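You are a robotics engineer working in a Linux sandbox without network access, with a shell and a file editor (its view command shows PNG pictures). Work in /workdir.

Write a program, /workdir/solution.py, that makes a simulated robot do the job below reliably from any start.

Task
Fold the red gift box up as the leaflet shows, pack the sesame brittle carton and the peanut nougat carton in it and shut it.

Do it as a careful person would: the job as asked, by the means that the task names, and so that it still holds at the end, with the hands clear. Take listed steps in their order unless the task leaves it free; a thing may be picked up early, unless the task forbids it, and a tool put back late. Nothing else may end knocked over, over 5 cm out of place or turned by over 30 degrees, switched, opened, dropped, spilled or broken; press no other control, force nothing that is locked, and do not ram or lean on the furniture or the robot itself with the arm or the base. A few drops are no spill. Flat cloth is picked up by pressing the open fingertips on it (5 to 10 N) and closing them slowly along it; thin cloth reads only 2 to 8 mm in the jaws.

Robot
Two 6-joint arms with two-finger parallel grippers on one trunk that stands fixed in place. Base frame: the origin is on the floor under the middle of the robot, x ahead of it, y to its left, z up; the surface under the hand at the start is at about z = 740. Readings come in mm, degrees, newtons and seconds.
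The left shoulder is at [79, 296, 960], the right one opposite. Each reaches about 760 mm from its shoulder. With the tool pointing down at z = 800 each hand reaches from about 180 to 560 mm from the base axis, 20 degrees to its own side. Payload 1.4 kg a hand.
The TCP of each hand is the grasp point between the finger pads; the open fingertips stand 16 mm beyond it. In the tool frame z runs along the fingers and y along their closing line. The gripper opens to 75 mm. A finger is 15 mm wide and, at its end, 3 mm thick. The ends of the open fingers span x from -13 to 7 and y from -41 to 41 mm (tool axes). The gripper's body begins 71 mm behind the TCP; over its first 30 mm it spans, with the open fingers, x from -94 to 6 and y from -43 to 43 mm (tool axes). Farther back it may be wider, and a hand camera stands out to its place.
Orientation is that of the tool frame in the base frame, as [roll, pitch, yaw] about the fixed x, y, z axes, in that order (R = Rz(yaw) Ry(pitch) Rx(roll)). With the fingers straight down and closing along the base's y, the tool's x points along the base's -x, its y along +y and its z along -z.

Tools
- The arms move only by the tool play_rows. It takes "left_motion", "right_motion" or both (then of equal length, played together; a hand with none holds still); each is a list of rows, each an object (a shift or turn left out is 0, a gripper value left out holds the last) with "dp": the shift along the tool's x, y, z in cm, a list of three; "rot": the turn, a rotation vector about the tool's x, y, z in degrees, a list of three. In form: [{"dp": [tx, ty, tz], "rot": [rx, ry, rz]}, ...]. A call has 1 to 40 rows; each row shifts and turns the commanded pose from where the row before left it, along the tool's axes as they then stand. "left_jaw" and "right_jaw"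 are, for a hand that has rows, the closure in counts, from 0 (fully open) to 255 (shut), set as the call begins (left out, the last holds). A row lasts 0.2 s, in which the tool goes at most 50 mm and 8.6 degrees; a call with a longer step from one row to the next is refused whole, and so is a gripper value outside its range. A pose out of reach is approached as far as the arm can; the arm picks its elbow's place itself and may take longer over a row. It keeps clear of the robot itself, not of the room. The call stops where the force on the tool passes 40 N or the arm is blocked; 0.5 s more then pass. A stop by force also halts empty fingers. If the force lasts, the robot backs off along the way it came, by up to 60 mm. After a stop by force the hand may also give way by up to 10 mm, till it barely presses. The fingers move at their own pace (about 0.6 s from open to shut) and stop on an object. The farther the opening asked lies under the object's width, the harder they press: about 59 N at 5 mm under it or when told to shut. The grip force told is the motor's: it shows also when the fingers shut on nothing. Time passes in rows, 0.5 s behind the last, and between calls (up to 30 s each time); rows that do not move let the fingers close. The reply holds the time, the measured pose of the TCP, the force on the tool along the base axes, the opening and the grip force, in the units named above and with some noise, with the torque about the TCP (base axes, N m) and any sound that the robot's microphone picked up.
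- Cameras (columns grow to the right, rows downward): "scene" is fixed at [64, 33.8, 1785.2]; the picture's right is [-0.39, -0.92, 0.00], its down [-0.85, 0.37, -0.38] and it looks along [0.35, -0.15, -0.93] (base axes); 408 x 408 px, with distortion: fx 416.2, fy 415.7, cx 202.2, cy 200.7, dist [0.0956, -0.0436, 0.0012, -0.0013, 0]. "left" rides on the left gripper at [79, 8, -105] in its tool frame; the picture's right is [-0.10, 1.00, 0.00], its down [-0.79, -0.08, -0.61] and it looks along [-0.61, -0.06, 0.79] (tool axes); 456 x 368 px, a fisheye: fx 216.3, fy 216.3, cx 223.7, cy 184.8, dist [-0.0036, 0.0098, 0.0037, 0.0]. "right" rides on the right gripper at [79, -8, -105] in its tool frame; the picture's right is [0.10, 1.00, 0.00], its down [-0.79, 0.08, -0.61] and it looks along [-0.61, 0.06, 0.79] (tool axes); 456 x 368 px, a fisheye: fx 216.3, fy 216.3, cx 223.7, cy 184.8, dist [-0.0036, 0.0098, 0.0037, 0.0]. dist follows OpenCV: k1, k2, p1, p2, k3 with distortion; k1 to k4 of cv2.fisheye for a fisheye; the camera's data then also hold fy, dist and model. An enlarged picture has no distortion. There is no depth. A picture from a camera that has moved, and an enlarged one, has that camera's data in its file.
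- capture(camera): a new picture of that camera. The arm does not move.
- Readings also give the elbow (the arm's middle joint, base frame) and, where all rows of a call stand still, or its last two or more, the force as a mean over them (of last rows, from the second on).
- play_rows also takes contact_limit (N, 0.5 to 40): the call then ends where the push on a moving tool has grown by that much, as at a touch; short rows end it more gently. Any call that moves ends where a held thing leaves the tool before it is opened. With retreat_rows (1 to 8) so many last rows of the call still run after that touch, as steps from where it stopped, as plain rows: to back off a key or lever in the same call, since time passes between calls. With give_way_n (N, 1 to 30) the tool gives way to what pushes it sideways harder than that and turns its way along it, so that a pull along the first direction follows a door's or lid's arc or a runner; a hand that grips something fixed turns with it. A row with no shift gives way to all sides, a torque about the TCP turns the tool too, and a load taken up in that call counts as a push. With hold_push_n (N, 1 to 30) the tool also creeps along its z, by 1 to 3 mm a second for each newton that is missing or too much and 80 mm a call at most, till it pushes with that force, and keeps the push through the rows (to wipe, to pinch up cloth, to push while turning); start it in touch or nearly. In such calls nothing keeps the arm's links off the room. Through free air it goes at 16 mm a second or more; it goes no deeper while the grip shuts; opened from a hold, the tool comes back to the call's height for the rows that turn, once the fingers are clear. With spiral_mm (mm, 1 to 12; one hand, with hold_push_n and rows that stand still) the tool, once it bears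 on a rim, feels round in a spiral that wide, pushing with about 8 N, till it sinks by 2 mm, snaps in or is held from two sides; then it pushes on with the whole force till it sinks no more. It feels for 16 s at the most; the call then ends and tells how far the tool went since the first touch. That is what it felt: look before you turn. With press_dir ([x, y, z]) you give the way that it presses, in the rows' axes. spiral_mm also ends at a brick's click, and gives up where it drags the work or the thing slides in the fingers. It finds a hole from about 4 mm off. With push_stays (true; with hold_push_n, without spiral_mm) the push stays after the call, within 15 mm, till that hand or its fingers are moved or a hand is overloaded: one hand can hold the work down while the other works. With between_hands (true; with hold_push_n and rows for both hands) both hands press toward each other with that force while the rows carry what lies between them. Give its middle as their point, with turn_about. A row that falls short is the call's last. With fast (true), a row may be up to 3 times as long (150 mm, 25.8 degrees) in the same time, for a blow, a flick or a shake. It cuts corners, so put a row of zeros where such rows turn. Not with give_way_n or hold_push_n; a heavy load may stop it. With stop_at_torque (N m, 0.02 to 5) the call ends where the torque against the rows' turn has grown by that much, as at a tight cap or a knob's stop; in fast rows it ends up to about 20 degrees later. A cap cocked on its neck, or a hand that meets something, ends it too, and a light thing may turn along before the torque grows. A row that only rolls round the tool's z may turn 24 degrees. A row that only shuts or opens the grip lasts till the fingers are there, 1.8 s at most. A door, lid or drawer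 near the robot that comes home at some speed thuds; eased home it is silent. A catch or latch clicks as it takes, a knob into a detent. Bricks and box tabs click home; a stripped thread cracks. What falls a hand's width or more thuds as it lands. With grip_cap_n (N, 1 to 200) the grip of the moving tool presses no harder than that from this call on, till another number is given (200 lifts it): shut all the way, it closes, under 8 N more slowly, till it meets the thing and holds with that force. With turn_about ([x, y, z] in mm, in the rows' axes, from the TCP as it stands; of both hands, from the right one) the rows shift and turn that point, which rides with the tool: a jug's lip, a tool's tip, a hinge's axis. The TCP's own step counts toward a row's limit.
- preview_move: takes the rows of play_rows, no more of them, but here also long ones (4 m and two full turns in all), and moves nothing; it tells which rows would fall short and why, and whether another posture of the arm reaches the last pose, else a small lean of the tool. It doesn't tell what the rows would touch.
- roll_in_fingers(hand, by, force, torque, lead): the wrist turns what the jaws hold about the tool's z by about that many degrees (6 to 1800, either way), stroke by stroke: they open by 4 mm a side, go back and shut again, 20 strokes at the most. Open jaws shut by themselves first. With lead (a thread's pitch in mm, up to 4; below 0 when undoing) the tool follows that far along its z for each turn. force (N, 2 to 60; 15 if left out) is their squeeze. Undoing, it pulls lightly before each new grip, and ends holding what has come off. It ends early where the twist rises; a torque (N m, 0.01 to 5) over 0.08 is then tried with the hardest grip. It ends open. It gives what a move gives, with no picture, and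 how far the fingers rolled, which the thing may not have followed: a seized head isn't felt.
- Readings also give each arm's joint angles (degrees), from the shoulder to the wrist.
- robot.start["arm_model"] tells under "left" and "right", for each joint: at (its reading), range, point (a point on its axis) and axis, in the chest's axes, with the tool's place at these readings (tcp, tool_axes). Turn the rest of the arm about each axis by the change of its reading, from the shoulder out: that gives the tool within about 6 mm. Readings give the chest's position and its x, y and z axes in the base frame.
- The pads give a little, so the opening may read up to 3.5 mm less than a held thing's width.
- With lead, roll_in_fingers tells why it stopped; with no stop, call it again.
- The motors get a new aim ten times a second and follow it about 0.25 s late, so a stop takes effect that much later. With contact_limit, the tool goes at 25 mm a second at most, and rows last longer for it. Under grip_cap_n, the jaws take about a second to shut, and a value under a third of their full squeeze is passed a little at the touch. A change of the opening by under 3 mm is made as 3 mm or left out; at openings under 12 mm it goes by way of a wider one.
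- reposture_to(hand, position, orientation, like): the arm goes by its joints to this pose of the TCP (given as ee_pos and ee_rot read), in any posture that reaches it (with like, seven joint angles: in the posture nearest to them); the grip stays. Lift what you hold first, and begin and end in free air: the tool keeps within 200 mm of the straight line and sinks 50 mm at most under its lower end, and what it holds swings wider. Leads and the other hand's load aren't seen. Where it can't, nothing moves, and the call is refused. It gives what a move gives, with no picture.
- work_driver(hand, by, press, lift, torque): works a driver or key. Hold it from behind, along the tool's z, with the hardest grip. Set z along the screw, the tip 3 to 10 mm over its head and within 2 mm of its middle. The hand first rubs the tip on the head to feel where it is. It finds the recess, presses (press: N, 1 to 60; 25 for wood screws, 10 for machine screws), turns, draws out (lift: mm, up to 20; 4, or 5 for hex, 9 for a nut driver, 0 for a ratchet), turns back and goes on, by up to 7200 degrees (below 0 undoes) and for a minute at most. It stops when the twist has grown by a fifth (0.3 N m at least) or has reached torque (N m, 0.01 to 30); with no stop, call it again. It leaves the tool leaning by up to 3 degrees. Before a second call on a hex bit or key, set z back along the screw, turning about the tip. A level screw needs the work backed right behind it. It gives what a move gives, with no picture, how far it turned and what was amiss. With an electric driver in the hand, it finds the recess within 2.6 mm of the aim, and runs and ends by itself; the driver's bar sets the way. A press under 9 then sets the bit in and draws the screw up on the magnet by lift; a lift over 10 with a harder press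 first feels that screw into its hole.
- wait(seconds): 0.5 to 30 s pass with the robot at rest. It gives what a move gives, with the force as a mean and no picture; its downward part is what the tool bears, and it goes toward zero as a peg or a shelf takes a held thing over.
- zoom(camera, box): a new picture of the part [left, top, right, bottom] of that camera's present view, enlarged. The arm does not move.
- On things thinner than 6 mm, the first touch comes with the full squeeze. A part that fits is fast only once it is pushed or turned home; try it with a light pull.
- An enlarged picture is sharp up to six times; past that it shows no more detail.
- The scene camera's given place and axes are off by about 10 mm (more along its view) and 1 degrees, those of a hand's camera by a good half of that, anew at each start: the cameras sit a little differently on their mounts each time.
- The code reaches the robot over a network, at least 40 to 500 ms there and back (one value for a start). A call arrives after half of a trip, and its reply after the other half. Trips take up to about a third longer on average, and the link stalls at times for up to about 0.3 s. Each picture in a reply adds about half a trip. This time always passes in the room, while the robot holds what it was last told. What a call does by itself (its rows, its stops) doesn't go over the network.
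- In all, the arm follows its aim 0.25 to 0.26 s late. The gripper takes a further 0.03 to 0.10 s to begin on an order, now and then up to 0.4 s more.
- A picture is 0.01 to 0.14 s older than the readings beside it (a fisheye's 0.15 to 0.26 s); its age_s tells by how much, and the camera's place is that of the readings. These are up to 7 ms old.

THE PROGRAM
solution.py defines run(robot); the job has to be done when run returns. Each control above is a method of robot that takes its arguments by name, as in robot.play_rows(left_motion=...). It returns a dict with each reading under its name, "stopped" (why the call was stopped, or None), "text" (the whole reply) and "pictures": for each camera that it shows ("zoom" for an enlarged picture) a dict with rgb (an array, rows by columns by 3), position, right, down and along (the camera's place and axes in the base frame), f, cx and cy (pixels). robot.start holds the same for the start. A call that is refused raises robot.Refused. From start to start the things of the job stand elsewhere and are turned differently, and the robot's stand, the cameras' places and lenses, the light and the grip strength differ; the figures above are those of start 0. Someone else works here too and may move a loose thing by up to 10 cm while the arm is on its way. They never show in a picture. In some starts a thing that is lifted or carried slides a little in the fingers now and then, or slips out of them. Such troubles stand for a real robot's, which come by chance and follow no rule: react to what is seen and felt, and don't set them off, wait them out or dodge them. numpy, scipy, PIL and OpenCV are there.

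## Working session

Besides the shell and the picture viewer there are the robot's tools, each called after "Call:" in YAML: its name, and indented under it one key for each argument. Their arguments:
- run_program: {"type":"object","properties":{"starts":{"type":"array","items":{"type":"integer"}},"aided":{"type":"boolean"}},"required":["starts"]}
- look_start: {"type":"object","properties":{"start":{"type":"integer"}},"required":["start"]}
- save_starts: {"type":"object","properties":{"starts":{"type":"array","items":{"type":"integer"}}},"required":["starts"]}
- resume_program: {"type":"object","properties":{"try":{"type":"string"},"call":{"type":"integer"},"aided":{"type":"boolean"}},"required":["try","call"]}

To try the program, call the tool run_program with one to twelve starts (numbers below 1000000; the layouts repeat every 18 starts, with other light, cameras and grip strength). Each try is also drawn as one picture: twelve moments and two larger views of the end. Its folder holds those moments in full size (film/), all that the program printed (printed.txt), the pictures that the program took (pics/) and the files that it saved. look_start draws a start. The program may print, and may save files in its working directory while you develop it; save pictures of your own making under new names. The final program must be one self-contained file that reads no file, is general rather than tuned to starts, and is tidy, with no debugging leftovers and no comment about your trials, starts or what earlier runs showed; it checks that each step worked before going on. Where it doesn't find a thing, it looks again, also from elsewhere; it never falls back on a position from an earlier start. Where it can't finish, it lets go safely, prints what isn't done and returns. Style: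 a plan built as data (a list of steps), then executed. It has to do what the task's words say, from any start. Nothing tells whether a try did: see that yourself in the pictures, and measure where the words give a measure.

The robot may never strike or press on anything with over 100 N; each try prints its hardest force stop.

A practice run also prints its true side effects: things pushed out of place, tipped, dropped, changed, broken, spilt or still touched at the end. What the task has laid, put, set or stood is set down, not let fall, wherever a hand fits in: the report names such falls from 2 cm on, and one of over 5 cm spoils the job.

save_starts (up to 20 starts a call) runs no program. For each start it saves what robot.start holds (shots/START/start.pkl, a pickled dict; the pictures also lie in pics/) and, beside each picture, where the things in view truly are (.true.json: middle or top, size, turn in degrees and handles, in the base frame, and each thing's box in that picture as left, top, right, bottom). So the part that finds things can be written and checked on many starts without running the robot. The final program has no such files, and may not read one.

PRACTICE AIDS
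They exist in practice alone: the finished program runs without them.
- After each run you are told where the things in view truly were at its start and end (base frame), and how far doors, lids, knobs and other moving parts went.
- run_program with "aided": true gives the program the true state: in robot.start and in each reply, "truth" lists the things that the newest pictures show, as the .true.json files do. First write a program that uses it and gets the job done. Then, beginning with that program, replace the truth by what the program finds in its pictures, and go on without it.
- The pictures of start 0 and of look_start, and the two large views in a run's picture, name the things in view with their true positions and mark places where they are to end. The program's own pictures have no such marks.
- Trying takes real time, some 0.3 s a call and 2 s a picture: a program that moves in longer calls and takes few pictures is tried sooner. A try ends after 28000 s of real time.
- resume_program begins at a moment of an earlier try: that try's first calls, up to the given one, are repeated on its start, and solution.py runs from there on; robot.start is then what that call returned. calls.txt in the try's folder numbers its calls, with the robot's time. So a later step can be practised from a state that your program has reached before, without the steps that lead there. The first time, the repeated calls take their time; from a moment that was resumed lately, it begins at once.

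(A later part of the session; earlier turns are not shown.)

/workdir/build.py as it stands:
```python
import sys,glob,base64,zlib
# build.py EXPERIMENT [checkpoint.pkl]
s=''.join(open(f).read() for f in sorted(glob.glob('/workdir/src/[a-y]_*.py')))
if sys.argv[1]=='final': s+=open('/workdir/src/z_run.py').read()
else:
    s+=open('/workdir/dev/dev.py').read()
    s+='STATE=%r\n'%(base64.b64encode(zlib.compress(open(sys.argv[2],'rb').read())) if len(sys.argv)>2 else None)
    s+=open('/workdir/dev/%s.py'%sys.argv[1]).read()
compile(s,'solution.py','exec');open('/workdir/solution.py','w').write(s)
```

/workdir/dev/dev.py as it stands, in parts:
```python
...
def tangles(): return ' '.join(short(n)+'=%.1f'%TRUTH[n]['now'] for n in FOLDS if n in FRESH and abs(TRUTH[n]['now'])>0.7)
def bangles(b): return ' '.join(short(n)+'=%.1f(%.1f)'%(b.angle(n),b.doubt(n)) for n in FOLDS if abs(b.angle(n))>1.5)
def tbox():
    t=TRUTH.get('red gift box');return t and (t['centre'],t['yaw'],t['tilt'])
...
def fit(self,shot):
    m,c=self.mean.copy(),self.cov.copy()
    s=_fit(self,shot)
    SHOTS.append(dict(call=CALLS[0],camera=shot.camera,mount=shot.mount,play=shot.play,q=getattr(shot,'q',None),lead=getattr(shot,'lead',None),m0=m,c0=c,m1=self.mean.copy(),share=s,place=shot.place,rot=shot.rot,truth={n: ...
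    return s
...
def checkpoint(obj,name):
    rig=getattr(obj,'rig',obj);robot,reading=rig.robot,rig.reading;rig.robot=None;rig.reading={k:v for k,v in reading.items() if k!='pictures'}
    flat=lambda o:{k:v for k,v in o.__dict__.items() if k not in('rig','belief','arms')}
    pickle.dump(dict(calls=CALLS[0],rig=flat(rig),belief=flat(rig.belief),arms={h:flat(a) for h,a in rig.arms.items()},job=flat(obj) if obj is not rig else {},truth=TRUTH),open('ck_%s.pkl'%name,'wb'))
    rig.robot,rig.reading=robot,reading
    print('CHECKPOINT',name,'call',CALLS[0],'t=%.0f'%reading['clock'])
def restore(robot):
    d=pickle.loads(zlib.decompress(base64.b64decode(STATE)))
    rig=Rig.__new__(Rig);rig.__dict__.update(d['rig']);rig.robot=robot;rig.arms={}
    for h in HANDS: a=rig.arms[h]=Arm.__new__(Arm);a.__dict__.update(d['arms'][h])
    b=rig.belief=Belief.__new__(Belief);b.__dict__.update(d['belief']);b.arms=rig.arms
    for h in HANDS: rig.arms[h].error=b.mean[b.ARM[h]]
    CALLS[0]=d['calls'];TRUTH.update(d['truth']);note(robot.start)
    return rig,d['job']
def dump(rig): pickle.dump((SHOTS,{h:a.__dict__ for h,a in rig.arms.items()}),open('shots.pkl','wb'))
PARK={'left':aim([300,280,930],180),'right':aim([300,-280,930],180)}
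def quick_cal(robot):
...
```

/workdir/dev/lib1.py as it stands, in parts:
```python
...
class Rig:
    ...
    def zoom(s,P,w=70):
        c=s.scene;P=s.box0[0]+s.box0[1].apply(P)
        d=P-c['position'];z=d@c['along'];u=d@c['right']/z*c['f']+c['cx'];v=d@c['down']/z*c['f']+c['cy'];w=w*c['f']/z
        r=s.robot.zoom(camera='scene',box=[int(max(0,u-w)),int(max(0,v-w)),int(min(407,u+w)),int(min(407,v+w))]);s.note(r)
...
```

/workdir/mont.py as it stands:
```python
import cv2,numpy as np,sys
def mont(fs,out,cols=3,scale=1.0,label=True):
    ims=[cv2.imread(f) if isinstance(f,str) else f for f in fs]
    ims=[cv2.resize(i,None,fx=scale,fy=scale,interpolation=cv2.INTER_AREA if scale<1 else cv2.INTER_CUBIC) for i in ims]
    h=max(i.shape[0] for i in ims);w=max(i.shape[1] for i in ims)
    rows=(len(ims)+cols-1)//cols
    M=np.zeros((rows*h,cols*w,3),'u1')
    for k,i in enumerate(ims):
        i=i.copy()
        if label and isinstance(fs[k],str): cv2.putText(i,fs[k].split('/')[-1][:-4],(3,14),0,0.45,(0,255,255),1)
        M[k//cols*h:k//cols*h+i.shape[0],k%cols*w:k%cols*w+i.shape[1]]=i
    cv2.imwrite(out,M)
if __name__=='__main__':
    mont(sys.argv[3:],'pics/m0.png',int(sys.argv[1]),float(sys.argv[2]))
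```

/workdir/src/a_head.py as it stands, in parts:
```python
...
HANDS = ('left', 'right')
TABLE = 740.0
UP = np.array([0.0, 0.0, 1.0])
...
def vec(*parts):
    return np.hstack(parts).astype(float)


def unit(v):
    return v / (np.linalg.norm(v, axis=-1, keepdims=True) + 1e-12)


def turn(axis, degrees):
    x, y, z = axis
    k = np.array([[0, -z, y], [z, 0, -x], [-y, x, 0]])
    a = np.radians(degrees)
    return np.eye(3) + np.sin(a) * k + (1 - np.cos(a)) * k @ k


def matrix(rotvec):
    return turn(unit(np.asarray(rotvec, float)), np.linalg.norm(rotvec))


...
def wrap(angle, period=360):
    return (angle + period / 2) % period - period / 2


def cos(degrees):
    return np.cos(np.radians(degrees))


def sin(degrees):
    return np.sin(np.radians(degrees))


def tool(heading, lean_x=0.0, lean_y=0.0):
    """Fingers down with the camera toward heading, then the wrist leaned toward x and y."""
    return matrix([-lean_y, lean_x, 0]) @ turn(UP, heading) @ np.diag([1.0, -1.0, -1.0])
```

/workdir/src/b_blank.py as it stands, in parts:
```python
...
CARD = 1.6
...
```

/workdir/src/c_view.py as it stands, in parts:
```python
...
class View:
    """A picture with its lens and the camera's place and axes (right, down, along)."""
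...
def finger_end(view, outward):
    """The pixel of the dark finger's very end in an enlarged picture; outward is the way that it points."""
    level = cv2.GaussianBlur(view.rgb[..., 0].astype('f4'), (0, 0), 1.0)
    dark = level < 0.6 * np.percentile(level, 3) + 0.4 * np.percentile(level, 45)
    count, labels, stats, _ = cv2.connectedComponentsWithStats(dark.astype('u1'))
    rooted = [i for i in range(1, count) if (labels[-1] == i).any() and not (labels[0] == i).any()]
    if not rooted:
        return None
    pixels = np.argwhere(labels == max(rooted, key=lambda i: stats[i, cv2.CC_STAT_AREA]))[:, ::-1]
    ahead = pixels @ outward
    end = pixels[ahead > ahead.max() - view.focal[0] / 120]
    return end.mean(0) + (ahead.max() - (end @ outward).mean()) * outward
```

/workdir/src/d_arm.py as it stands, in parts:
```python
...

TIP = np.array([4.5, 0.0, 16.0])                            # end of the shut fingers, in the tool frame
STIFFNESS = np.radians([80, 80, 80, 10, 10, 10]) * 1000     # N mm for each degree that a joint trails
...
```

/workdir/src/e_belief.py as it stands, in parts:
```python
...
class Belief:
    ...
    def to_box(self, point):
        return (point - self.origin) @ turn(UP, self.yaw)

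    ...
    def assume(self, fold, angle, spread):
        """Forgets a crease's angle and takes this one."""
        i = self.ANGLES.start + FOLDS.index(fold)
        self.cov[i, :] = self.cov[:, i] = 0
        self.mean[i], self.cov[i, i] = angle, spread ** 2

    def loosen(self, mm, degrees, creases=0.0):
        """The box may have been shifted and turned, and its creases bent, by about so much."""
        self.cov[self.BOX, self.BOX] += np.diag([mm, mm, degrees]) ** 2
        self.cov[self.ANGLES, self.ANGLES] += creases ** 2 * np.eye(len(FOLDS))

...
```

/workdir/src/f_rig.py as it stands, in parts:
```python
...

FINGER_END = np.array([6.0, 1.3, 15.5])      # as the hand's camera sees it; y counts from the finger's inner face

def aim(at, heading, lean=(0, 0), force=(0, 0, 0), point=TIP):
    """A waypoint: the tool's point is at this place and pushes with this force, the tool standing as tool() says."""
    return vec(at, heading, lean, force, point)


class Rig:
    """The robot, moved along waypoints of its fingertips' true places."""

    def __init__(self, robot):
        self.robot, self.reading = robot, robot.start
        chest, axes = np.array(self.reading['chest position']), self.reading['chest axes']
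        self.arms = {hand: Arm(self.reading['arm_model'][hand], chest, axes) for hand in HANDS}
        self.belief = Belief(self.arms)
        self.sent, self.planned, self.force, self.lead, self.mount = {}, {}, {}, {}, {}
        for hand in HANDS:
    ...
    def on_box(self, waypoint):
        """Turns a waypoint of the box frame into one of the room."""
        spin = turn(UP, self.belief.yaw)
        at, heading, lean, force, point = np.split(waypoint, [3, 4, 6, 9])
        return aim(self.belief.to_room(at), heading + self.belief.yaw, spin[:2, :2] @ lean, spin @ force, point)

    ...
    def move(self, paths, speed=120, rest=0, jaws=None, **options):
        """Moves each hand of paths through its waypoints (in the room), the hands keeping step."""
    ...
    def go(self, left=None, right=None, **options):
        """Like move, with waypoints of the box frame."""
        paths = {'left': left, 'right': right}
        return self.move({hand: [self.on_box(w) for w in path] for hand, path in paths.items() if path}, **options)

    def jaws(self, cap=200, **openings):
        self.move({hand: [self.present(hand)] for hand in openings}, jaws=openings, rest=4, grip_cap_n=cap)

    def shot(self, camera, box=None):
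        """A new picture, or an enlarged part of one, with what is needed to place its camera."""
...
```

Call:
run_program:
  starts: [14]
  aided: true

```text
start 14: the program ran to its end; ended at 175 s after 114 calls; force stops 0; side effects: gift box is still touched; picture: runs/016_start14/film.png
truly, at the start (base frame, mm): red gift box middle [423.0, 9.0, 741.0], turned -83.0 degrees; sesame brittle carton middle [407.0, 272.0, 749.0], turned 161.0 degrees; red gift box inside top [427.0, 9.0, 742.0], turned -83.0 degrees; peanut nougat carton middle [515.0, 231.0, 749.0], turned -90.0 degrees; price ticket middle [436.0, -440.0, 768.0], turned -90.0 degrees; ticket rest middle [435.0, -440.0, 749.0], turned -90.0 degrees; catch cup middle [385.0, -549.0, 757.0], turned -82.0 degrees; wheel housing middle [515.0, -540.0, 783.0], turned -96.0 degrees; red gift box left inner wall middle [403.0, 177.0, 741.0], turned to 0.0 degrees (shut 90.0, open 0.0); red gift box left wall top middle [406.0, 147.0, 741.0], turned to 0.0 degrees (shut 90.0, open 0.0); red gift box left front ear middle [331.0, 98.0, 741.0], turned to -0.0 degrees (shut 90.0, open 0.0); red gift box left outer wall middle [410.0, 116.0, 741.0], turned to -0.0 degrees (shut 90.0, open 0.0); green lead middle [422.0, 440.0, 742.0]; dispenser stand middle [483.0, -680.0, 790.0], turned -90.0 degrees; red gift box left back ear middle [491.0, 117.0, 741.0], turned to 0.0 degrees (shut 90.0, open 0.0); red gift box front wall middle [342.0, -1.0, 741.0], turned to 0.0 degrees (shut 90.0, open 0.0)
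truly, at the end (base frame, mm): red gift box middle [449.0, 8.0, 741.0], turned -100.0 degrees; sesame brittle carton middle [407.0, 272.0, 749.0], turned 161.0 degrees; red gift box inside top [453.0, 7.0, 742.0], turned -100.0 degrees; peanut nougat carton middle [539.0, 233.0, 749.0], turned -70.0 degrees; red gift box front wall middle [369.0, 22.0, 741.0], turned to 0.0 degrees (shut 90.0, open 0.0); red gift box right outer wall middle [430.0, -98.0, 741.0], turned to 0.0 degrees (shut 90.0, open 0.0); red gift box right back ear middle [511.0, -105.0, 741.0], turned to 0.4 degrees (shut 90.0, open 0.0); red gift box back wall middle [531.0, -7.0, 741.0], turned to 0.1 degrees (shut 90.0, open 0.0); red gift box right wall top middle [425.0, -129.0, 741.0], turned to -0.0 degrees (shut 90.0, open 0.0); red gift box left front ear middle [388.0, 120.0, 741.0], turned to 0.0 degrees (shut 90.0, open 0.0); red gift box right front ear middle [352.0, -76.0, 741.0], turned to 1.1 degrees (shut 90.0, open 0.0); red gift box right inner wall middle [419.0, -159.0, 741.0], turned to -0.0 degrees (shut 90.0, open 0.0); red gift box right lid wing middle [596.0, -112.0, 741.0], turned to 0.1 degrees (shut 90.0, open 0.0); red gift box lid middle [611.0, -22.0, 741.0], turned to -0.1 degrees (shut 90.0, open 0.0); red gift box left outer wall middle [469.0, 113.0, 741.0], turned to 0.4 degrees (shut 90.0, open 0.0); red gift box left back ear middle [547.0, 91.0, 741.0], turned to 0.4 degrees (shut 90.0, open 0.0)
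truly, parts that move: red gift box left inner wall turns from 90 (shut) to 0 (open) degrees: 0 at the start, 0 to 0 on the way, 0 at the end; red gift box left wall top turns from 90 (shut) to 0 (open) degrees: 0 at the start, -0.1 to 0.5 on the way, 0.5 at the end; red gift box left front ear turns from 90 (shut) to 0 (open) degrees: -0 at the start, -0 to 0.1 on the way, 0 at the end; red gift box left outer wall turns from 90 (shut) to 0 (open) degrees: -0 at the start, -0 to 0.5 on the way, 0.4 at the end; red gift box left back ear turns from 90 (shut) to 0 (open) degrees: 0 at the start, 0 to 0.5 on the way, 0.4 at the end; red gift box front wall turns from 90 (shut) to 0 (open) degrees: 0 at the start, 0 to 11.1 on the way, 0 at the end; red gift box right inner wall turns from 90 (shut) to 0 (open) degrees: 0 at the start, 0 to 0 on the way, -0 at the end; red gift box right front ear turns from 90 (shut) to 0 (open) degrees: -0 at the start, -0 to 1.3 on the way, 1.1 at the end
CHECKPOINT cal call 27 t=42
hold z [44.6 24.  -1.4]
hold z [46.7 23.9 -4.8]
A 8 3 6 [ -45.5 -117.1    1.9] [ -45.  -110.5    1.7] [ -45.6 -109.4    8.4] angle 6.9 rest 0.0 ([424.0, 9.0, 741.0], -83.0, 0)
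A 8 3 6 [ -45.5 -119.6    1.9] [ -44.9 -110.3    2. ] [ -45.7 -109.     8.7] angle 6.4 rest 0.2 ([424.0, 9.0, 741.0], -84.0, 0)
A 0 3 6 [ -47.7 -119.3    2.1] [ -45.8 -110.4    2.5] [ -47.5 -108.4    9.7] angle 7.8 rest 0.1 ([425.0, 9.0, 741.0], -84.0, 0)
A 16 3 6 [ -44.6 -117.3    1.9] [ -44.4 -109.6    1.8] [ -47.  -107.     9.3] angle 7.0 rest 0.1 ([426.0, 10.0, 741.0], -85.0, 0)
A 8 3 10 [ -46. -122.    2.] [-56.  -93.3   2.6] [-55.9 -92.4  11. ] angle 8.3 rest 0.0 ([438.0, 8.0, 741.0], -93.0, 0)
A 8 1.5 4 [ -47.1 -116.4    2.2] [ -46.4 -111.3    2. ] [-42.8 -87.7  13.6] angle 0.0 rest 0.0 ([438.0, 8.0, 741.0], -93.0, 0)
B -4 3 6 [ -48.2 -114.6    1.8] [-47.6 -92.4   2.5] [-48.4 -92.3   9.9] angle 7.5 rest 0.1 ([438.0, 8.0, 741.0], -93.0, 0)
B -4 3 6 [ -48.9 -113.3    2.1] [-47.7 -96.1   2.3] [-46.6 -92.3   9.6] angle 7.1 rest 0.3 ([438.0, 8.0, 741.0], -93.0, 0)
B -4 3 10 [ -49.5 -111.6    2.4] [-53.3 -85.3   2.7] [-52.8 -84.9  10.2] angle 7.8 rest 0.0 ([443.0, 8.0, 741.0], -96.0, 0)
B -10 3 6 [ -47.6 -115.4    2.3] [-44.5 -88.1   2.6] [-39.3 -74.3  17.7] angle 0.8 rest 0.8 ([443.0, 8.0, 741.0], -96.0, 0)
B -4 1.5 4 [ -47.2 -114.5    1.9] [ -45.7 -103.1    2.5] [-41.3 -91.   11.6] angle 0.8 rest 0.8 ([443.0, 8.0, 741.0], -96.0, 0)
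B -4 5 12 [ -45.8 -114.4    2.1] [-51.4 -76.3   2.9] [-51.4 -75.   13.3] angle 11.1 rest 0.0 ([449.0, 8.0, 741.0], -100.0, 0)
```

```bash
cd /workdir; cat >> dev/dev.py <<'E'
def cam_tool(g,shot):
    e=g.arms[shot.camera].error
    given=shot.rot@matrix(e[15:18]).T;R=given@shot.mount[1].T
    return shot.place-given@e[12:15]-R@shot.mount[0],R
E
cat > dev/f3.py <<'E'
def run(robot):
    g,_=restore(robot);b=g.belief
    tip=lambda h,p=TIP:b.to_box(g.tip(h,p))
    for h,s in(('left',-1),('right',1)):
        g.jaws(**{h:0})
        for hd,lx,ly,f in [(-90,0,0,2),(-90,0,0,10),(-90,0,-30,2),(-90,0,15,2),(-90,35,0,2),(-90,35,0,20),(-90,-20,0,2),(0,0,0,2),(0,0,-35,2)]:
            W=lambda z,F=0:aim([s*30,-20,z],-90+s*(hd+90),(s*lx,ly),(0,0,-F))
            try:
                g.go(**{h:[W(40),W(9)]});g.go(**{h:[W(1),W(1,f)]},speed=15,rest=1)
            except GiveUp as e: print(e);continue
            t=tip(h);m,c=b.mean.copy(),b.cov.copy();shot=g.shot(h);shot.play=5;sh=b.fit(shot);p,R=cam_tool(g,shot);b.mean[:]=m;b.cov=c
            print(h,hd,lx,ly,f,'model',t,'cam',p+R@TIP,'%.2f'%sh,shot.sought.sum(),'down',np.round(-R[2],2).tolist(),'F',g.reading[h+'_force'])
            g.go(**{h:[W(40)]})
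        g.move({h:[PARK[h]]},jaws={h:75})
    for f,dx in((5,-20),(10,-20)):
        W=lambda z,F=0:aim([0,0,z],-90,(0,-10),(0,0,-F))
        g.go(left=[W(60),W(10)]);g.go(left=[W(1),W(1,f)],speed=20)
        w=g.on_box(W(1,f));w[0]+=dx;w[3]-=4;w[6]=-2
        g.move({'left':[w]},speed=40);w[2]+=100;w[6:9]=0;g.move({'left':[w]},rest=1)
        b.loosen(15,4);print(b.fit(g.shot('left')),b.mean[b.BOX],tbox())
    dump(g)
E
python3 build.py f3 runs/016_start14/ck_cal.pkl
```

```text
(no output)
```

Call:
resume_program:
  try: "016_start14"
  call: 27
  aided: true

```text
start 14: the program ran to its end; ended at 167 s after 74 calls; force stops 0; side effects: none; picture: runs/017_start14/film.png
truly, at the start (base frame, mm): red gift box middle [423.0, 9.0, 741.0], turned -83.0 degrees; sesame brittle carton middle [407.0, 272.0, 749.0], turned 161.0 degrees; red gift box inside top [427.0, 9.0, 742.0], turned -83.0 degrees; peanut nougat carton middle [515.0, 231.0, 749.0], turned -90.0 degrees; price ticket middle [436.0, -440.0, 768.0], turned -90.0 degrees; ticket rest middle [435.0, -440.0, 749.0], turned -90.0 degrees; catch cup middle [385.0, -549.0, 757.0], turned -82.0 degrees; wheel housing middle [515.0, -540.0, 783.0], turned -96.0 degrees; red gift box left inner wall middle [403.0, 177.0, 741.0], turned to 0.0 degrees (shut 90.0, open 0.0); red gift box left wall top middle [406.0, 147.0, 741.0], turned to 0.0 degrees (shut 90.0, open 0.0); red gift box left front ear middle [331.0, 98.0, 741.0], turned to -0.0 degrees (shut 90.0, open 0.0); red gift box left outer wall middle [410.0, 116.0, 741.0], turned to -0.0 degrees (shut 90.0, open 0.0); green lead middle [422.0, 440.0, 742.0]; dispenser stand middle [483.0, -680.0, 790.0], turned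 -90.0 degrees; red gift box left back ear middle [491.0, 117.0, 741.0], turned to 0.0 degrees (shut 90.0, open 0.0); red gift box front wall middle [342.0, -1.0, 741.0], turned to 0.0 degrees (shut 90.0, open 0.0)
truly, at the end (base frame, mm): red gift box middle [404.0, 13.0, 741.0], turned -84.0 degrees; sesame brittle carton middle [407.0, 272.0, 749.0], turned 161.0 degrees; red gift box inside top [408.0, 13.0, 742.0], turned -84.0 degrees; peanut nougat carton middle [515.0, 231.0, 749.0], turned -90.0 degrees; red gift box front wall middle [322.0, 5.0, 741.0], turned to 0.1 degrees (shut 90.0, open 0.0); red gift box back wall middle [486.0, 21.0, 741.0], turned to -0.0 degrees (shut 90.0, open 0.0); red gift box right outer wall middle [415.0, -94.0, 741.0], turned to 0.0 degrees (shut 90.0, open 0.0); red gift box left outer wall middle [394.0, 120.0, 741.0], turned to 0.0 degrees (shut 90.0, open 0.0); red gift box right front ear middle [333.0, -94.0, 741.0], turned to 0.0 degrees (shut 90.0, open 0.0); red gift box left front ear middle [314.0, 104.0, 741.0], turned to 0.0 degrees (shut 90.0, open 0.0); red gift box right back ear middle [494.0, -78.0, 741.0], turned to 0.0 degrees (shut 90.0, open 0.0); red gift box left back ear middle [475.0, 119.0, 741.0], turned to 0.0 degrees (shut 90.0, open 0.0); red gift box right wall top middle [418.0, -125.0, 741.0], turned to 0.0 degrees (shut 90.0, open 0.0); red gift box left wall top middle [391.0, 151.0, 741.0], turned to 0.0 degrees (shut 90.0, open 0.0); red gift box right inner wall middle [421.0, -156.0, 741.0], turned to 0.0 degrees (shut 90.0, open 0.0); red gift box left inner wall middle [388.0, 182.0, 741.0], turned to -0.0 degrees (shut 90.0, open 0.0)
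truly, parts that move: red gift box left inner wall turns from 90 (shut) to 0 (open) degrees: 0 at the start, 0 to 0 on the way, -0 at the end; red gift box left wall top turns from 90 (shut) to 0 (open) degrees: 0 at the start, 0 to 0 on the way, 0 at the end; red gift box left front ear turns from 90 (shut) to 0 (open) degrees: -0 at the start, -0 to -0 on the way, 0 at the end; red gift box left outer wall turns from 90 (shut) to 0 (open) degrees: -0 at the start, -0 to 0.1 on the way, 0 at the end; red gift box left back ear turns from 90 (shut) to 0 (open) degrees: 0 at the start, 0 to 0 on the way, 0 at the end; red gift box front wall turns from 90 (shut) to 0 (open) degrees: 0 at the start, 0 to 0.1 on the way, 0.1 at the end; red gift box right inner wall turns from 90 (shut) to 0 (open) degrees: 0 at the start, 0 to 0 on the way, 0 at the end; red gift box right front ear turns from 90 (shut) to 0 (open) degrees: -0 at the start, -0 to -0 on the way, 0 at the end
left -90 0 0 2 model [-30.4 -21.6   3.5] cam [-29.7 -21.9   4.1] 1.00 209 down [-0.0, 0.01, 1.0] F [-1.3, 2.3, 4.7]
left -90 0 0 10 model [-31.6 -22.3   2.6] cam [-30.1 -23.3   4.1] 0.99 210 down [-0.01, -0.0, 1.0] F [-1.8, 2.6, 12.7]
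left -90 0 -30 2 model [-31.7 -20.7   4.8] cam [-30.8 -22.1   4. ] 0.89 223 down [0.5, -0.0, 0.86] F [-2.2, 2.1, 6.7]
left -90 0 15 2 model [-29.5 -20.    5.9] cam [-29.8 -19.8   7. ] 1.00 207 down [-0.26, 0.01, 0.97] F [-1.1, 1.2, 6.4]
left -90 35 0 2 model [-30.9 -20.7   4.6] cam [-31.9 -21.1   4.5] 0.98 177 down [-0.01, 0.58, 0.82] F [0.6, 0.0, 5.1]
left -90 35 0 20 model [-33.6 -19.9   1.5] cam [-32.1 -20.6   4.1] 0.96 177 down [-0.01, 0.58, 0.81] F [-1.2, 2.7, 22.5]
the left hand cannot reach [399.  36. 780. 187.   3. -20.]
left 0 0 0 2 model [-30.6 -20.5   3.4] cam [-24.6 -17.7   4.2] 1.00 148 down [0.0, 0.0, 1.0] F [-1.9, 1.4, 5.6]
left 0 0 -35 2 model [-31.2 -18.8   5.4] cam [-25.1 -19.    5. ] 0.99 185 down [-0.0, -0.58, 0.81] F [-1.7, 1.4, 4.0]
right -90 0 0 2 model [ 29.  -20.9  -1.4] cam [ 33.6 -19.2  -1.7] 0.99 212 down [-0.01, 0.0, 1.0] F [0.5, -0.2, 4.3]
right -90 0 0 10 model [ 29.8 -21.   -2.7] cam [ 33.3 -19.   -1.7] 1.00 212 down [-0.01, 0.0, 1.0] F [1.0, 0.1, 12.9]
right -90 0 -30 2 model [ 29.9 -22.   -0.2] cam [ 34.6 -18.7   0.3] 0.90 222 down [0.5, -0.0, 0.87] F [0.6, -0.6, 3.0]
the right hand cannot reach [407. -23. 780. 187.  15.   2.]
right -90 35 0 2 model [ 32.4 -22.6  -1.5] cam [ 35.  -21.3  -0.5] 0.94 190 down [-0.01, -0.57, 0.82] F [0.2, 0.5, 3.3]
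right -90 35 0 20 model [ 33.  -21.8  -5.6] cam [ 34.8 -19.7  -1.1] 0.93 191 down [-0.01, -0.57, 0.82] F [-0.6, 1.4, 21.2]
the right hand cannot reach [407. -23. 780. 187.  -3.  20.]
right 0 0 0 2 model [ 29.9 -21.9  -1.3] cam [ 30.  -19.   -1.7] 1.00 156 down [0.0, 0.0, 1.0] F [2.6, 1.2, 5.3]
right 0 0 -35 2 model [ 31.2 -21.7   0.7] cam [ 31.7 -17.7   0.4] 1.00 194 down [0.0, 0.58, 0.82] F [0.4, 1.2, 3.9]
1.0 [410.9   9.  -83.6] ([410.0, 10.0, 741.0], -84.0, 0)
1.0 [405.2  13.3 -84.1] ([404.0, 13.0, 741.0], -84.0, 0)
```

```bash
cd /workdir; cat > dev/ot.py <<'E'
import glob,json,pickle,sys,time
sys.path.insert(0,'/workdir')
from mont import mont
exec(''.join(open(f).read() for f in sorted(glob.glob('/workdir/src/[a-y]_*.py'))))
np.set_printoptions(precision=2,suppress=True,linewidth=200)
def load(f):
    j=json.load(open(f[:-3]+'json'));j['rgb']=cv2.imread(f)[...,::-1].copy();return j
E
cat > /tmp/z.py <<'E'
exec(open('/workdir/dev/ot.py').read())
ims=[]
for f in sorted(glob.glob('runs/016_start14/pics/*zoom.png')):
    v=View(load(f));p=finger_end(v,vec(0,-1));im=v.rgb[...,::-1].copy()
    print(f,im.shape,v.focal,v.centre,p,(p-v.centre)/v.focal)
    cv2.circle(im,tuple(int(x) for x in p),3,(0,255,0),-1);ims.append(im)
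mont(ims,'pics/m0.png',4,0.6)
d=pickle.load(open('runs/016_start14/ck_cal.pkl','rb'));print(d['belief']['mean'][:36].reshape(2,-1),np.sqrt(np.diag(d['belief']['cov']))[:36].reshape(2,-1),d['rig']['reading']['left_opening'],d['rig']['reading']['right_opening'],d['rig']['mount'])
E
python3 /tmp/z.py
```

```text
runs/016_start14/pics/005_zoom.png (456, 456, 3) [1156.3 1156.3] [566.7 339. ] [265.19 231.  ] [-0.26 -0.09]
runs/016_start14/pics/006_zoom.png (456, 456, 3) [1139.1 1139.1] [-112.9  402.2] [195.66 247.  ] [ 0.27 -0.14]
runs/016_start14/pics/014_zoom.png (456, 456, 3) [1163.4 1163.4] [557.  345.3] [253.59 236.  ] [-0.26 -0.09]
runs/016_start14/pics/015_zoom.png (456, 456, 3) [1151.1 1151.1] [-97.5 397.5] [214.25 241.  ] [ 0.27 -0.14]
runs/016_start14/pics/020_zoom.png (456, 456, 3) [1147.7 1147.7] [560.4 391.2] [256.05 276.  ] [-0.27 -0.1 ]
runs/016_start14/pics/021_zoom.png (456, 456, 3) [1161.6 1161.6] [-115.1  297.7] [251.41 238.  ] [ 0.32 -0.05]
runs/016_start14/pics/030_zoom.png (456, 456, 3) [1159.8 1159.8] [556.7 357. ] [248.87 240.  ] [-0.27 -0.1 ]
runs/016_start14/pics/031_zoom.png (456, 456, 3) [1139.1 1139.1] [-150.2  291.6] [129.16 177.  ] [ 0.25 -0.1 ]
[[ -0.13  -0.14  -0.16  -2.71   0.71   1.54 -10.93  -1.97   2.82  -0.11  -0.8    0.     0.03   1.93  -3.65   0.3   -0.18  -0.27]
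 [ -0.47  -0.06  -0.74  -0.46  -0.21  -2.85  -2.94   4.74  -4.21  -0.15  -0.92  -0.01  -0.35  -3.14   2.14  -0.19  -0.45   1.58]] [[0.54 0.56 0.55 0.43 0.25 0.35 3.27 3.87 2.66 0.25 0.27 0.1  0.56 0.34 0.31 0.13 0.21 0.12]
 [0.54 0.54 0.5  0.4  0.25 0.33 3.34 3.75 2.68 0.25 0.27 0.1  0.52 0.32 0.28 0.13 0.2  0.11]] 75.1 75.1 {'left': (array([  79.47,    7.68, -105.19]), array([[-0.1 , -0.79, -0.61],
       [ 1.  , -0.08, -0.06],
       [-0.  , -0.61,  0.79]])), 'right': (array([  79.56,   -8.59, -103.96]), array([[ 0.1 , -0.79, -0.61],
       [ 1.  ,  0.08,  0.06],
       [-0.  , -0.61,  0.79]])), 'scene': (array([ 411.6,  690.6, 1439.9]), array([[-1.  ,  0.01, -0.01],
       [ 0.01,  0.69, -0.72],
       [-0.  , -0.72, -0.69]]))}
```

View /workdir/pics/m0.png

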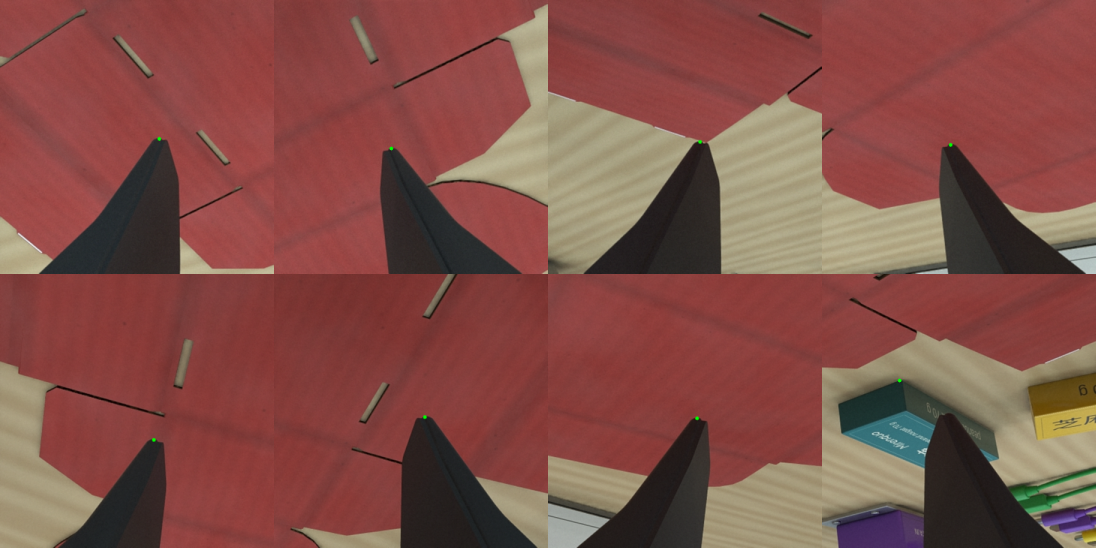

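```bash
cd /workdir; python3 - <<'E'
import re
def sub(f,a,b):
    s=open(f).read();assert a in s,(f,a);open(f,'w').write(s.replace(a,b))
sub('src/c_view.py',"""    return end.mean(0) + (ahead.max() - (end @ outward).mean()) * outward
""","""    end = end.mean(0) + (ahead.max() - (end @ outward).mean()) * outward
    radius = view.focal[0] / 12
    filled = (np.linalg.norm(pixels - end, axis=1) < radius).sum() / (np.pi * radius ** 2)
    return end if 0.1 < filled < 0.19 else None
""")
sub('src/f_rig.py',"FINGER_END = np.array([6.0, 1.3, 15.5])","FINGER_END = np.array([6.0, 1.3, 13.0])")
sub('src/d_arm.py',"TIP = np.array([4.5, 0.0, 16.0])  ","TIP = np.array([0.0, 0.0, 16.0])  ")
sub('src/f_rig.py',"""class Rig:
""","""def lowest(heading, lean=(0, 0), opening=0.0):
    \"\"\"The point of the fingers' ends that comes down on the table first.\"\"\"
    down = np.clip(-tool(heading, *lean)[2] * 20, -1, 1)
    return TIP + [5.5 * down[0] - 1, (2 + opening / 2) * down[1], 0]


class Rig:
""")
E
cat > /tmp/z.py <<'E'
exec(open('/workdir/dev/ot.py').read().replace("exec(''.join(open(f).read() for","exec(''.join(open(f).read().replace('return end if 0.1 < filled < 0.19 else None','return filled') for"))
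print([round(finger_end(View(load(f)),vec(0,-1)),3) for f in sorted(glob.glob('runs/01[56]_start*/pics/*zoom.png'))])
E
python3 /tmp/z.py
cat >> dev/dev.py <<'E'
def low(at,heading,lean=(0,0),force=(0,0,0),opening=0): return aim(at,heading,lean,force,lowest(heading,lean,opening))
def look(g,h,mm=1,deg=.5,cr=.3,tag=''):
    b=g.belief;b.loosen(mm,deg,cr);s=g.shot(h);sh=b.fit(s);print(' look',tag,h,'%.2f/%d'%(sh,s.sought.sum()),b.mean[b.BOX],tbox(),'|',bangles(b),'|',tangles());return s
def drag2(g,goal,yaw,f=3.5):
    b=g.belief;c=b.origin;d=wrap(yaw-b.yaw);n=max(2,int(abs(d)/8)+1)
    P={}
    for h,s in(('left',1),('right',-1)):
        r=turn(UP,-d/2)@vec(0,s*100,0);P[h]=[c+(vec(goal,TABLE)-c)*t+turn(UP,d*t)@r+[0,0,CARD] for t in np.linspace(0,1,n+1)]
    W=lambda h,p,z=0,F=(0,0,0):low(p+[0,0,z],180,(-5,20 if h=='left' else -20),F)
    g.move({h:[W(h,P[h][0],60),W(h,P[h][0],8)] for h in HANDS},jaws={h:0 for h in HANDS})
    g.move({h:[W(h,P[h][0],-1),W(h,P[h][0],-1,(0,0,-f))] for h in HANDS},speed=20)
    F=lambda h,i:0.55*(f+1)*unit(P[h][i]-P[h][i-1])+[0,0,-f]
    g.move({h:[W(h,P[h][i],-1,F(h,i)) for i in range(1,n+1)]+[W(h,P[h][-1],-1,(0,0,-f))] for h in HANDS},speed=50)
    g.move({h:[W(h,P[h][-1],10),W(h,P[h][-1],90)] for h in HANDS},rest=1)
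    b.mean[b.BOX]=[*goal,b.yaw+d];look(g,'left',8,3);look(g,'right',0,0)
E
cat > dev/f4.py <<'E'
def run(robot):
    g=quick_cal(robot);b=g.belief
    drag2(g,(370,0),-90);checkpoint(g,'placed')
    tip=lambda h,p=TIP:b.to_box(g.tip(h,p))
    hold=lambda z,f=(0,0,0):low([20,-30,z],-120,(-30,-20),f)
    HF=(0,0,-20)
    W=lambda y,z,f=(0,0,0):aim([97,y,z],-90,(0,-10),f,vec(5,0,16))
    g.go(left=[hold(60),hold(9)],right=[W(112,60),W(112,9)],rest=1);look(g,'right')
    g.go(left=[hold(1),hold(1,HF)],right=[W(112,0),W(112,-.5,(0,0,-3))],speed=15)
    g.go(left=[hold(1,(0,4,-20))],right=[W(108,-.5,(0,-9,-3)),W(108,-.5,(0,-6,-1.5))],speed=15);print(tip('right'),tangles())
    for th,N in((5,6),(12,6),(20,5),(28,4),(36,3)):
        g.go(right=[W(53.5+55*cos(th),55*sin(th),(0,-N*cos(th),1))],speed=12);print(th,tip('right'),tangles(),tbox())
    g.shot('scene')
    g.go(left=[hold(1,HF)],right=[W(53.5+55*cos(36),55*sin(36))],speed=30)
    g.go(right=[aim([135,100,40],-90,(10,-10)),aim([150,60,100],-90,(10,-10))],speed=50,rest=1)
    b.assume('back',15,10);b.assume('right back ear',5,10);look(g,'right');g.shot('scene');checkpoint(g,'back1')
    dump(g)
E
python3 build.py f4
```

```text
[np.float64(0.186), np.float64(0.18), np.float64(0.184), np.float64(0.18), np.float64(0.186), np.float64(0.181), np.float64(0.174), np.float64(0.186), np.float64(0.17), np.float64(0.183), np.float64(0.172), np.float64(0.184), np.float64(0.2), np.float64(0.18), np.float64(0.197), np.float64(0.182), np.float64(0.2), np.float64(0.182), np.float64(0.198), np.float64(0.182), np.float64(0.183), np.float64(0.219), np.float64(0.182), np.float64(0.351)]
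```

Call:
run_program:
  starts: [14]
  aided: true

```text
start 14: the program ran to its end; ended at 74 s after 47 calls; force stops 0; side effects: gift box is still touched; picture: runs/018_start14/film.png
truly, at the start (base frame, mm): red gift box middle [423.0, 9.0, 741.0], turned -83.0 degrees; sesame brittle carton middle [407.0, 272.0, 749.0], turned 161.0 degrees; red gift box inside top [427.0, 9.0, 742.0], turned -83.0 degrees; peanut nougat carton middle [515.0, 231.0, 749.0], turned -90.0 degrees; price ticket middle [436.0, -440.0, 768.0], turned -90.0 degrees; ticket rest middle [435.0, -440.0, 749.0], turned -90.0 degrees; catch cup middle [385.0, -549.0, 757.0], turned -82.0 degrees; wheel housing middle [515.0, -540.0, 783.0], turned -96.0 degrees; red gift box left inner wall middle [403.0, 177.0, 741.0], turned to 0.0 degrees (shut 90.0, open 0.0); red gift box left wall top middle [406.0, 147.0, 741.0], turned to 0.0 degrees (shut 90.0, open 0.0); red gift box left front ear middle [331.0, 98.0, 741.0], turned to -0.0 degrees (shut 90.0, open 0.0); red gift box left outer wall middle [410.0, 116.0, 741.0], turned to -0.0 degrees (shut 90.0, open 0.0); green lead middle [422.0, 440.0, 742.0]; dispenser stand middle [483.0, -680.0, 790.0], turned -90.0 degrees; red gift box left back ear middle [491.0, 117.0, 741.0], turned to 0.0 degrees (shut 90.0, open 0.0); red gift box front wall middle [342.0, -1.0, 741.0], turned to 0.0 degrees (shut 90.0, open 0.0)
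truly, at the end (base frame, mm): red gift box middle [364.0, -1.0, 741.0], turned -89.0 degrees; sesame brittle carton middle [407.0, 272.0, 749.0], turned 161.0 degrees; red gift box inside top [368.0, -1.0, 742.0], turned -89.0 degrees; peanut nougat carton middle [515.0, 231.0, 749.0], turned -90.0 degrees; red gift box front wall middle [281.0, -3.0, 741.0], turned to 0.1 degrees (shut 90.0, open 0.0); red gift box right front ear middle [285.0, -103.0, 741.0], turned to 0.0 degrees (shut 90.0, open 0.0); red gift box right outer wall middle [366.0, -109.0, 741.0], turned to 0.0 degrees (shut 90.0, open 0.0); red gift box back wall middle [446.0, 1.0, 741.0], turned to 0.2 degrees (shut 90.0, open 0.0); red gift box left front ear middle [280.0, 96.0, 741.0], turned to 0.1 degrees (shut 90.0, open 0.0); red gift box left outer wall middle [361.0, 106.0, 741.0], turned to 0.0 degrees (shut 90.0, open 0.0); red gift box right inner wall middle [368.0, -171.0, 741.0], turned to 0.0 degrees (shut 90.0, open 0.0); red gift box right wall top middle [367.0, -140.0, 741.0], turned to 0.1 degrees (shut 90.0, open 0.0); red gift box right back ear middle [447.0, -99.0, 741.0], turned to 0.1 degrees (shut 90.0, open 0.0); red gift box left wall top middle [360.0, 137.0, 741.0], turned to 0.1 degrees (shut 90.0, open 0.0); red gift box left back ear middle [442.0, 100.0, 741.0], turned to 0.0 degrees (shut 90.0, open 0.0); red gift box right lid wing middle [531.0, -89.0, 741.0], turned to 0.0 degrees (shut 90.0, open 0.0)
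truly, parts that move: red gift box left inner wall turns from 90 (shut) to 0 (open) degrees: 0 at the start, 0 to 0 on the way, -0 at the end; red gift box left wall top turns from 90 (shut) to 0 (open) degrees: 0 at the start, 0 to 0.1 on the way, 0.1 at the end; red gift box left front ear turns from 90 (shut) to 0 (open) degrees: -0 at the start, -0 to 0.1 on the way, 0.1 at the end; red gift box left outer wall turns from 90 (shut) to 0 (open) degrees: -0 at the start, -0 to -0 on the way, 0 at the end; red gift box left back ear turns from 90 (shut) to 0 (open) degrees: 0 at the start, 0 to 0 on the way, 0 at the end; red gift box front wall turns from 90 (shut) to 0 (open) degrees: 0 at the start, 0 to 0.1 on the way, 0.1 at the end; red gift box right inner wall turns from 90 (shut) to 0 (open) degrees: 0 at the start, 0 to 0 on the way, 0 at the end; red gift box right front ear turns from 90 (shut) to 0 (open) degrees: -0 at the start, -0 to -0 on the way, 0 at the end
 look  left 1.00/212 [363.   -1.7 -88.7] ([363.0, -1.0, 741.0], -89.0, 0) |  | 
 look  right 1.00/229 [363.3  -1.6 -88.6] ([363.0, -1.0, 741.0], -89.0, 0) |  | 
CHECKPOINT placed call 33 t=52
 look  right 0.99/123 [363.7  -1.8 -88.5] ([363.0, -1.0, 741.0], -89.0, 0) |  | 
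[ 96.4 111.6  -1.2] 
5 [ 95.8 111.8   3.7] back=4.5 ([363.0, -1.0, 741.0], -89.0, 0)
12 [ 96.9 110.7   9.2] back=9.3 rbe=3.4 ([363.0, -1.0, 741.0], -89.0, 0)
20 [104.7  72.2  12.2]  ([363.0, -1.0, 741.0], -89.0, 0)
28 [102.7  75.9  22.6]  ([363.0, -1.0, 741.0], -89.0, 0)
36 [101.7  79.6  29.6]  ([363.0, -1.0, 741.0], -89.0, 0)
 look  right 1.00/155 [364.   -1.5 -88.6] ([364.0, -1.0, 741.0], -89.0, 0) |  | 
CHECKPOINT back1 call 47 t=73
```

```bash
cd /workdir; sed -i 's/0.1 < filled < 0.19/0.12 < filled < 0.24/' src/c_view.py
cat >> dev/dev.py <<'E'
def prise(g,h,edge,out,heading,radius,top,N,holder,holdat,holdhead,holdlean,side=(0,0),back=(4,20),speed=25,HF=30):
    b=g.belief;out=vec(out,0);edge=vec(edge,0);side=vec(side)
    tipy=37.5*np.sign(tool(heading)[:,1]@out)
    pt=lowest(heading,side+back[0]*out[:2]);pt[1]=tipy
    W=lambda r,z,f=0,up=0,bk=back[0]:aim(edge+out*r+[0,0,z],heading,side+bk*out[:2],-f*out+[0,0,up],pt)
    Hd=lambda z,f=0,dn=0:low(vec(holdat,z),holdhead,holdlean,f*out+[0,0,-dn])
    g.go(**{h:[W(3,60),W(3,9)],holder:[Hd(60),Hd(9)]},jaws={h:75,holder:75},rest=1);look(g,h)
    g.go(**{h:[W(3,0),W(3,-.5,0,-3)],holder:[Hd(1),Hd(1,0,HF)]},speed=20)
    g.go(**{h:[W(-1,-.5,N+2,-3),W(-1,-.5,N,-1.5)],holder:[Hd(1,N*.6,HF)]},speed=25);p0=b.to_box(g.tip(h,pt))
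    path=[]
    for th in np.arange(6,top+1,6):
        n=N*np.interp(th,[0,24,top],[1,1,.5])
        path.append(W(radius*(cos(th)-1),radius*sin(th),n*cos(th),1.5-n*sin(th),np.interp(th,[6,36],back)))
    g.go(**{h:path},speed=speed);print(h,edge,p0,'->',b.to_box(g.tip(h,pt)),tangles(),tbox())
    last=path[-1].copy();last[6:9]=0;away=last.copy();away[:3]+=out*radius*.7+[0,0,5];up=away.copy();up[2]=90
    g.go(**{h:[last,away,up],holder:[Hd(1,0,10),Hd(1,0,10),Hd(80)]},speed=70,rest=1)
    g.shot(h);g.shot('scene');print('   rest',tangles(),tbox())
E
cat > dev/f5.py <<'E'
def run(robot):
    g,_=restore(robot);b=g.belief
    def t(f,*a,**k):
        try: f(*a,**k)
        except GiveUp as e: print('GIVEUP',e)
    t(prise,g,'right',(98,108.5),(0,1),0,55,42,10,'left',(0,-8),180,(-30,0),side=(15,0),back=(3,10))
    b.assume('back',20,15);b.assume('right back ear',10,15);look(g,'right');look(g,'left',0,0,0)
    t(prise,g,'right',(197,0),(1,0),-90,58,72,8,'left',(-10,0),180,(-30,0))
    b.assume('right top',15,10);b.assume('right inner',15,10);look(g,'right')
    t(prise,g,'left',(-25,-111.8),(0,-1),180,58,42,10,'right',(15,5),0,(30,0))
    b.assume('front',20,15);look(g,'left')
    t(prise,g,'left',(-197,0),(-1,0),-90,58,72,6,'right',(15,0),0,(30,0))
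    b.assume('left top',15,10);b.assume('left inner',15,10);look(g,'left')
    checkpoint(g,'prised');dump(g)
E
python3 build.py f5 runs/018_start14/ck_placed.pkl
```

```text
(no output)
```

Call:
resume_program:
  try: "018_start14"
  call: 33
  aided: true

```text
start 14: the program ran to its end; ended at 122 s after 37 calls; force stops 0; side effects: none; picture: runs/019_start14/film.png
truly, at the start (base frame, mm): red gift box middle [423.0, 9.0, 741.0], turned -83.0 degrees; sesame brittle carton middle [407.0, 272.0, 749.0], turned 161.0 degrees; red gift box inside top [427.0, 9.0, 742.0], turned -83.0 degrees; peanut nougat carton middle [515.0, 231.0, 749.0], turned -90.0 degrees; price ticket middle [436.0, -440.0, 768.0], turned -90.0 degrees; ticket rest middle [435.0, -440.0, 749.0], turned -90.0 degrees; catch cup middle [385.0, -549.0, 757.0], turned -82.0 degrees; wheel housing middle [515.0, -540.0, 783.0], turned -96.0 degrees; red gift box left inner wall middle [403.0, 177.0, 741.0], turned to 0.0 degrees (shut 90.0, open 0.0); red gift box left wall top middle [406.0, 147.0, 741.0], turned to 0.0 degrees (shut 90.0, open 0.0); red gift box left front ear middle [331.0, 98.0, 741.0], turned to -0.0 degrees (shut 90.0, open 0.0); red gift box left outer wall middle [410.0, 116.0, 741.0], turned to -0.0 degrees (shut 90.0, open 0.0); green lead middle [422.0, 440.0, 742.0]; dispenser stand middle [483.0, -680.0, 790.0], turned -90.0 degrees; red gift box left back ear middle [491.0, 117.0, 741.0], turned to 0.0 degrees (shut 90.0, open 0.0); red gift box front wall middle [342.0, -1.0, 741.0], turned to 0.0 degrees (shut 90.0, open 0.0)
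truly, at the end (base frame, mm): red gift box middle [360.0, 2.0, 741.0], turned -89.0 degrees; sesame brittle carton middle [407.0, 272.0, 749.0], turned 161.0 degrees; red gift box inside top [364.0, 2.0, 742.0], turned -89.0 degrees; peanut nougat carton middle [515.0, 231.0, 749.0], turned -90.0 degrees; red gift box left front ear middle [277.0, 99.0, 741.0], turned to 0.1 degrees (shut 90.0, open 0.0); red gift box front wall middle [278.0, 0.0, 741.0], turned to 0.0 degrees (shut 90.0, open 0.0); red gift box left outer wall middle [358.0, 109.0, 741.0], turned to -0.0 degrees (shut 90.0, open 0.0); red gift box left wall top middle [357.0, 141.0, 741.0], turned to 0.1 degrees (shut 90.0, open 0.0); red gift box left inner wall middle [356.0, 171.0, 741.0], turned to -0.0 degrees (shut 90.0, open 0.0); red gift box right front ear middle [281.0, -99.0, 741.0], turned to 0.1 degrees (shut 90.0, open 0.0); red gift box left back ear middle [439.0, 103.0, 741.0], turned to 0.1 degrees (shut 90.0, open 0.0); red gift box back wall middle [443.0, 4.0, 741.0], turned to 0.0 degrees (shut 90.0, open 0.0); red gift box right outer wall middle [362.0, -106.0, 741.0], turned to 0.1 degrees (shut 90.0, open 0.0); red gift box right wall top middle [363.0, -137.0, 741.0], turned to 4.2 degrees (shut 90.0, open 0.0); red gift box right back ear middle [443.0, -96.0, 741.0], turned to 0.0 degrees (shut 90.0, open 0.0); red gift box lid middle [524.0, 5.0, 741.0], turned to -0.0 degrees (shut 90.0, open 0.0)
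truly, parts that move: red gift box left inner wall turns from 90 (shut) to 0 (open) degrees: 0 at the start, 0 to 0 on the way, -0 at the end; red gift box left wall top turns from 90 (shut) to 0 (open) degrees: 0 at the start, 0 to 0.1 on the way, 0.1 at the end; red gift box left front ear turns from 90 (shut) to 0 (open) degrees: -0 at the start, -0 to 0.1 on the way, 0.1 at the end; red gift box left outer wall turns from 90 (shut) to 0 (open) degrees: -0 at the start, -0 to 0.1 on the way, -0 at the end; red gift box left back ear turns from 90 (shut) to 0 (open) degrees: 0 at the start, 0 to 0.1 on the way, 0.1 at the end; red gift box front wall turns from 90 (shut) to 0 (open) degrees: 0 at the start, 0 to 0 on the way, 0 at the end; red gift box right inner wall turns from 90 (shut) to 0 (open) degrees: 0 at the start, 0 to 34.2 on the way, 14 at the end; red gift box right front ear turns from 90 (shut) to 0 (open) degrees: -0 at the start, -0 to 0.1 on the way, 0.1 at the end
  rest rt=4.2 ri=14.0 ([360.0, 2.0, 741.0], -89.0, 0)
 look  right 1.00/254 [360.8   0.2 -88.8] ([360.0, 2.0, 741.0], -89.0, 0) | rt=9.7(6.3) ri=9.2(6.9) | rt=4.2 ri=14.0
   >> 53 None ['left hand out of reach, approached as far as the arm can: row 12 (row 12: the arm would meet the other arm; short by 5.0 mm and 2.0 degrees)', 'right hand out of reach, approached as far as the arm can: row 12 (row 12: the arm would meet the other arm; short by 9.0 mm and 5.0 degrees)']
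 look  left 1.00/185 [360.    0.1 -88.9] ([360.0, 2.0, 741.0], -89.0, 0) | rt=9.7(6.3) ri=9.2(6.9) | rt=4.2 ri=14.0
   >> 55 stopped in row 6 (left hand): the arm was blocked (hand on the other arm); the commanded pose is now the measured one ['stopped in row 6 (left hand): the arm was blocked (hand on the other arm); the commanded pose is now the measured one']
   >> 56 None ['left hand out of reach, approached as far as the arm can: row 3 (row 3: the arm would meet the other arm; short by 4.0 mm and 1.0 degrees)']
   >> 57 None ['left hand out of reach, approached as far as the arm can: row 1 (row 1: the arm would meet the other arm; short by 17.0 mm and 1.0 degrees)']
left [ -25.  -111.8    0. ] [ -58.  -109.    44.3] -> [ -56.7 -110.    43.6] rt=4.2 ri=14.0 ([360.0, 2.0, 741.0], -89.0, 0)
   rest rt=4.2 ([360.0, 2.0, 741.0], -89.0, 0)
 look  left 0.99/194 [359.7   1.9 -88.7] ([360.0, 2.0, 741.0], -89.0, 0) | front=3.6(2.2) rt=9.6(6.3) ri=9.1(6.9) | rt=4.2
   >> 62 None ['left hand out of reach, approached as far as the arm can: row 3 (row 3: the arm would meet the other arm; short by 3.0 mm and 2.0 degrees)']
 look  left 1.00/217 [359.3   2.2 -88.7] ([360.0, 2.0, 741.0], -89.0, 0) | front=3.1(1.7) rt=9.6(6.3) ri=9.1(6.9) | 
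   >> 64 None ['right hand out of reach, approached as far as the arm can: row 4 (row 4: the arm would meet the other arm; short by 7.0 mm and 1.0 degrees)']
   >> 66 None ['left hand out of reach, approached as far as the arm can: row 5 (row 5: the arm would meet the other arm; short by 4.0 mm and 1.0 degrees)']
left [-197.    0.    0.] [-60.1 -96.5  84. ] -> [-58.5 -88.5 107.1]  ([360.0, 2.0, 741.0], -89.0, 0)
   >> 67 None ['left hand out of reach, approached as far as the arm can: row 14 (row 14: the arm would meet the other arm; short by 7.0 mm and 0.0 degrees)']
   rest rt=4.2 ([360.0, 2.0, 741.0], -89.0, 0)
 look  left 1.00/224 [359.1   2.8 -88.8] ([360.0, 2.0, 741.0], -89.0, 0) | front=3.3(1.5) rt=9.5(6.3) ri=8.7(6.9) | rt=4.2
CHECKPOINT prised call 70 t=121
```

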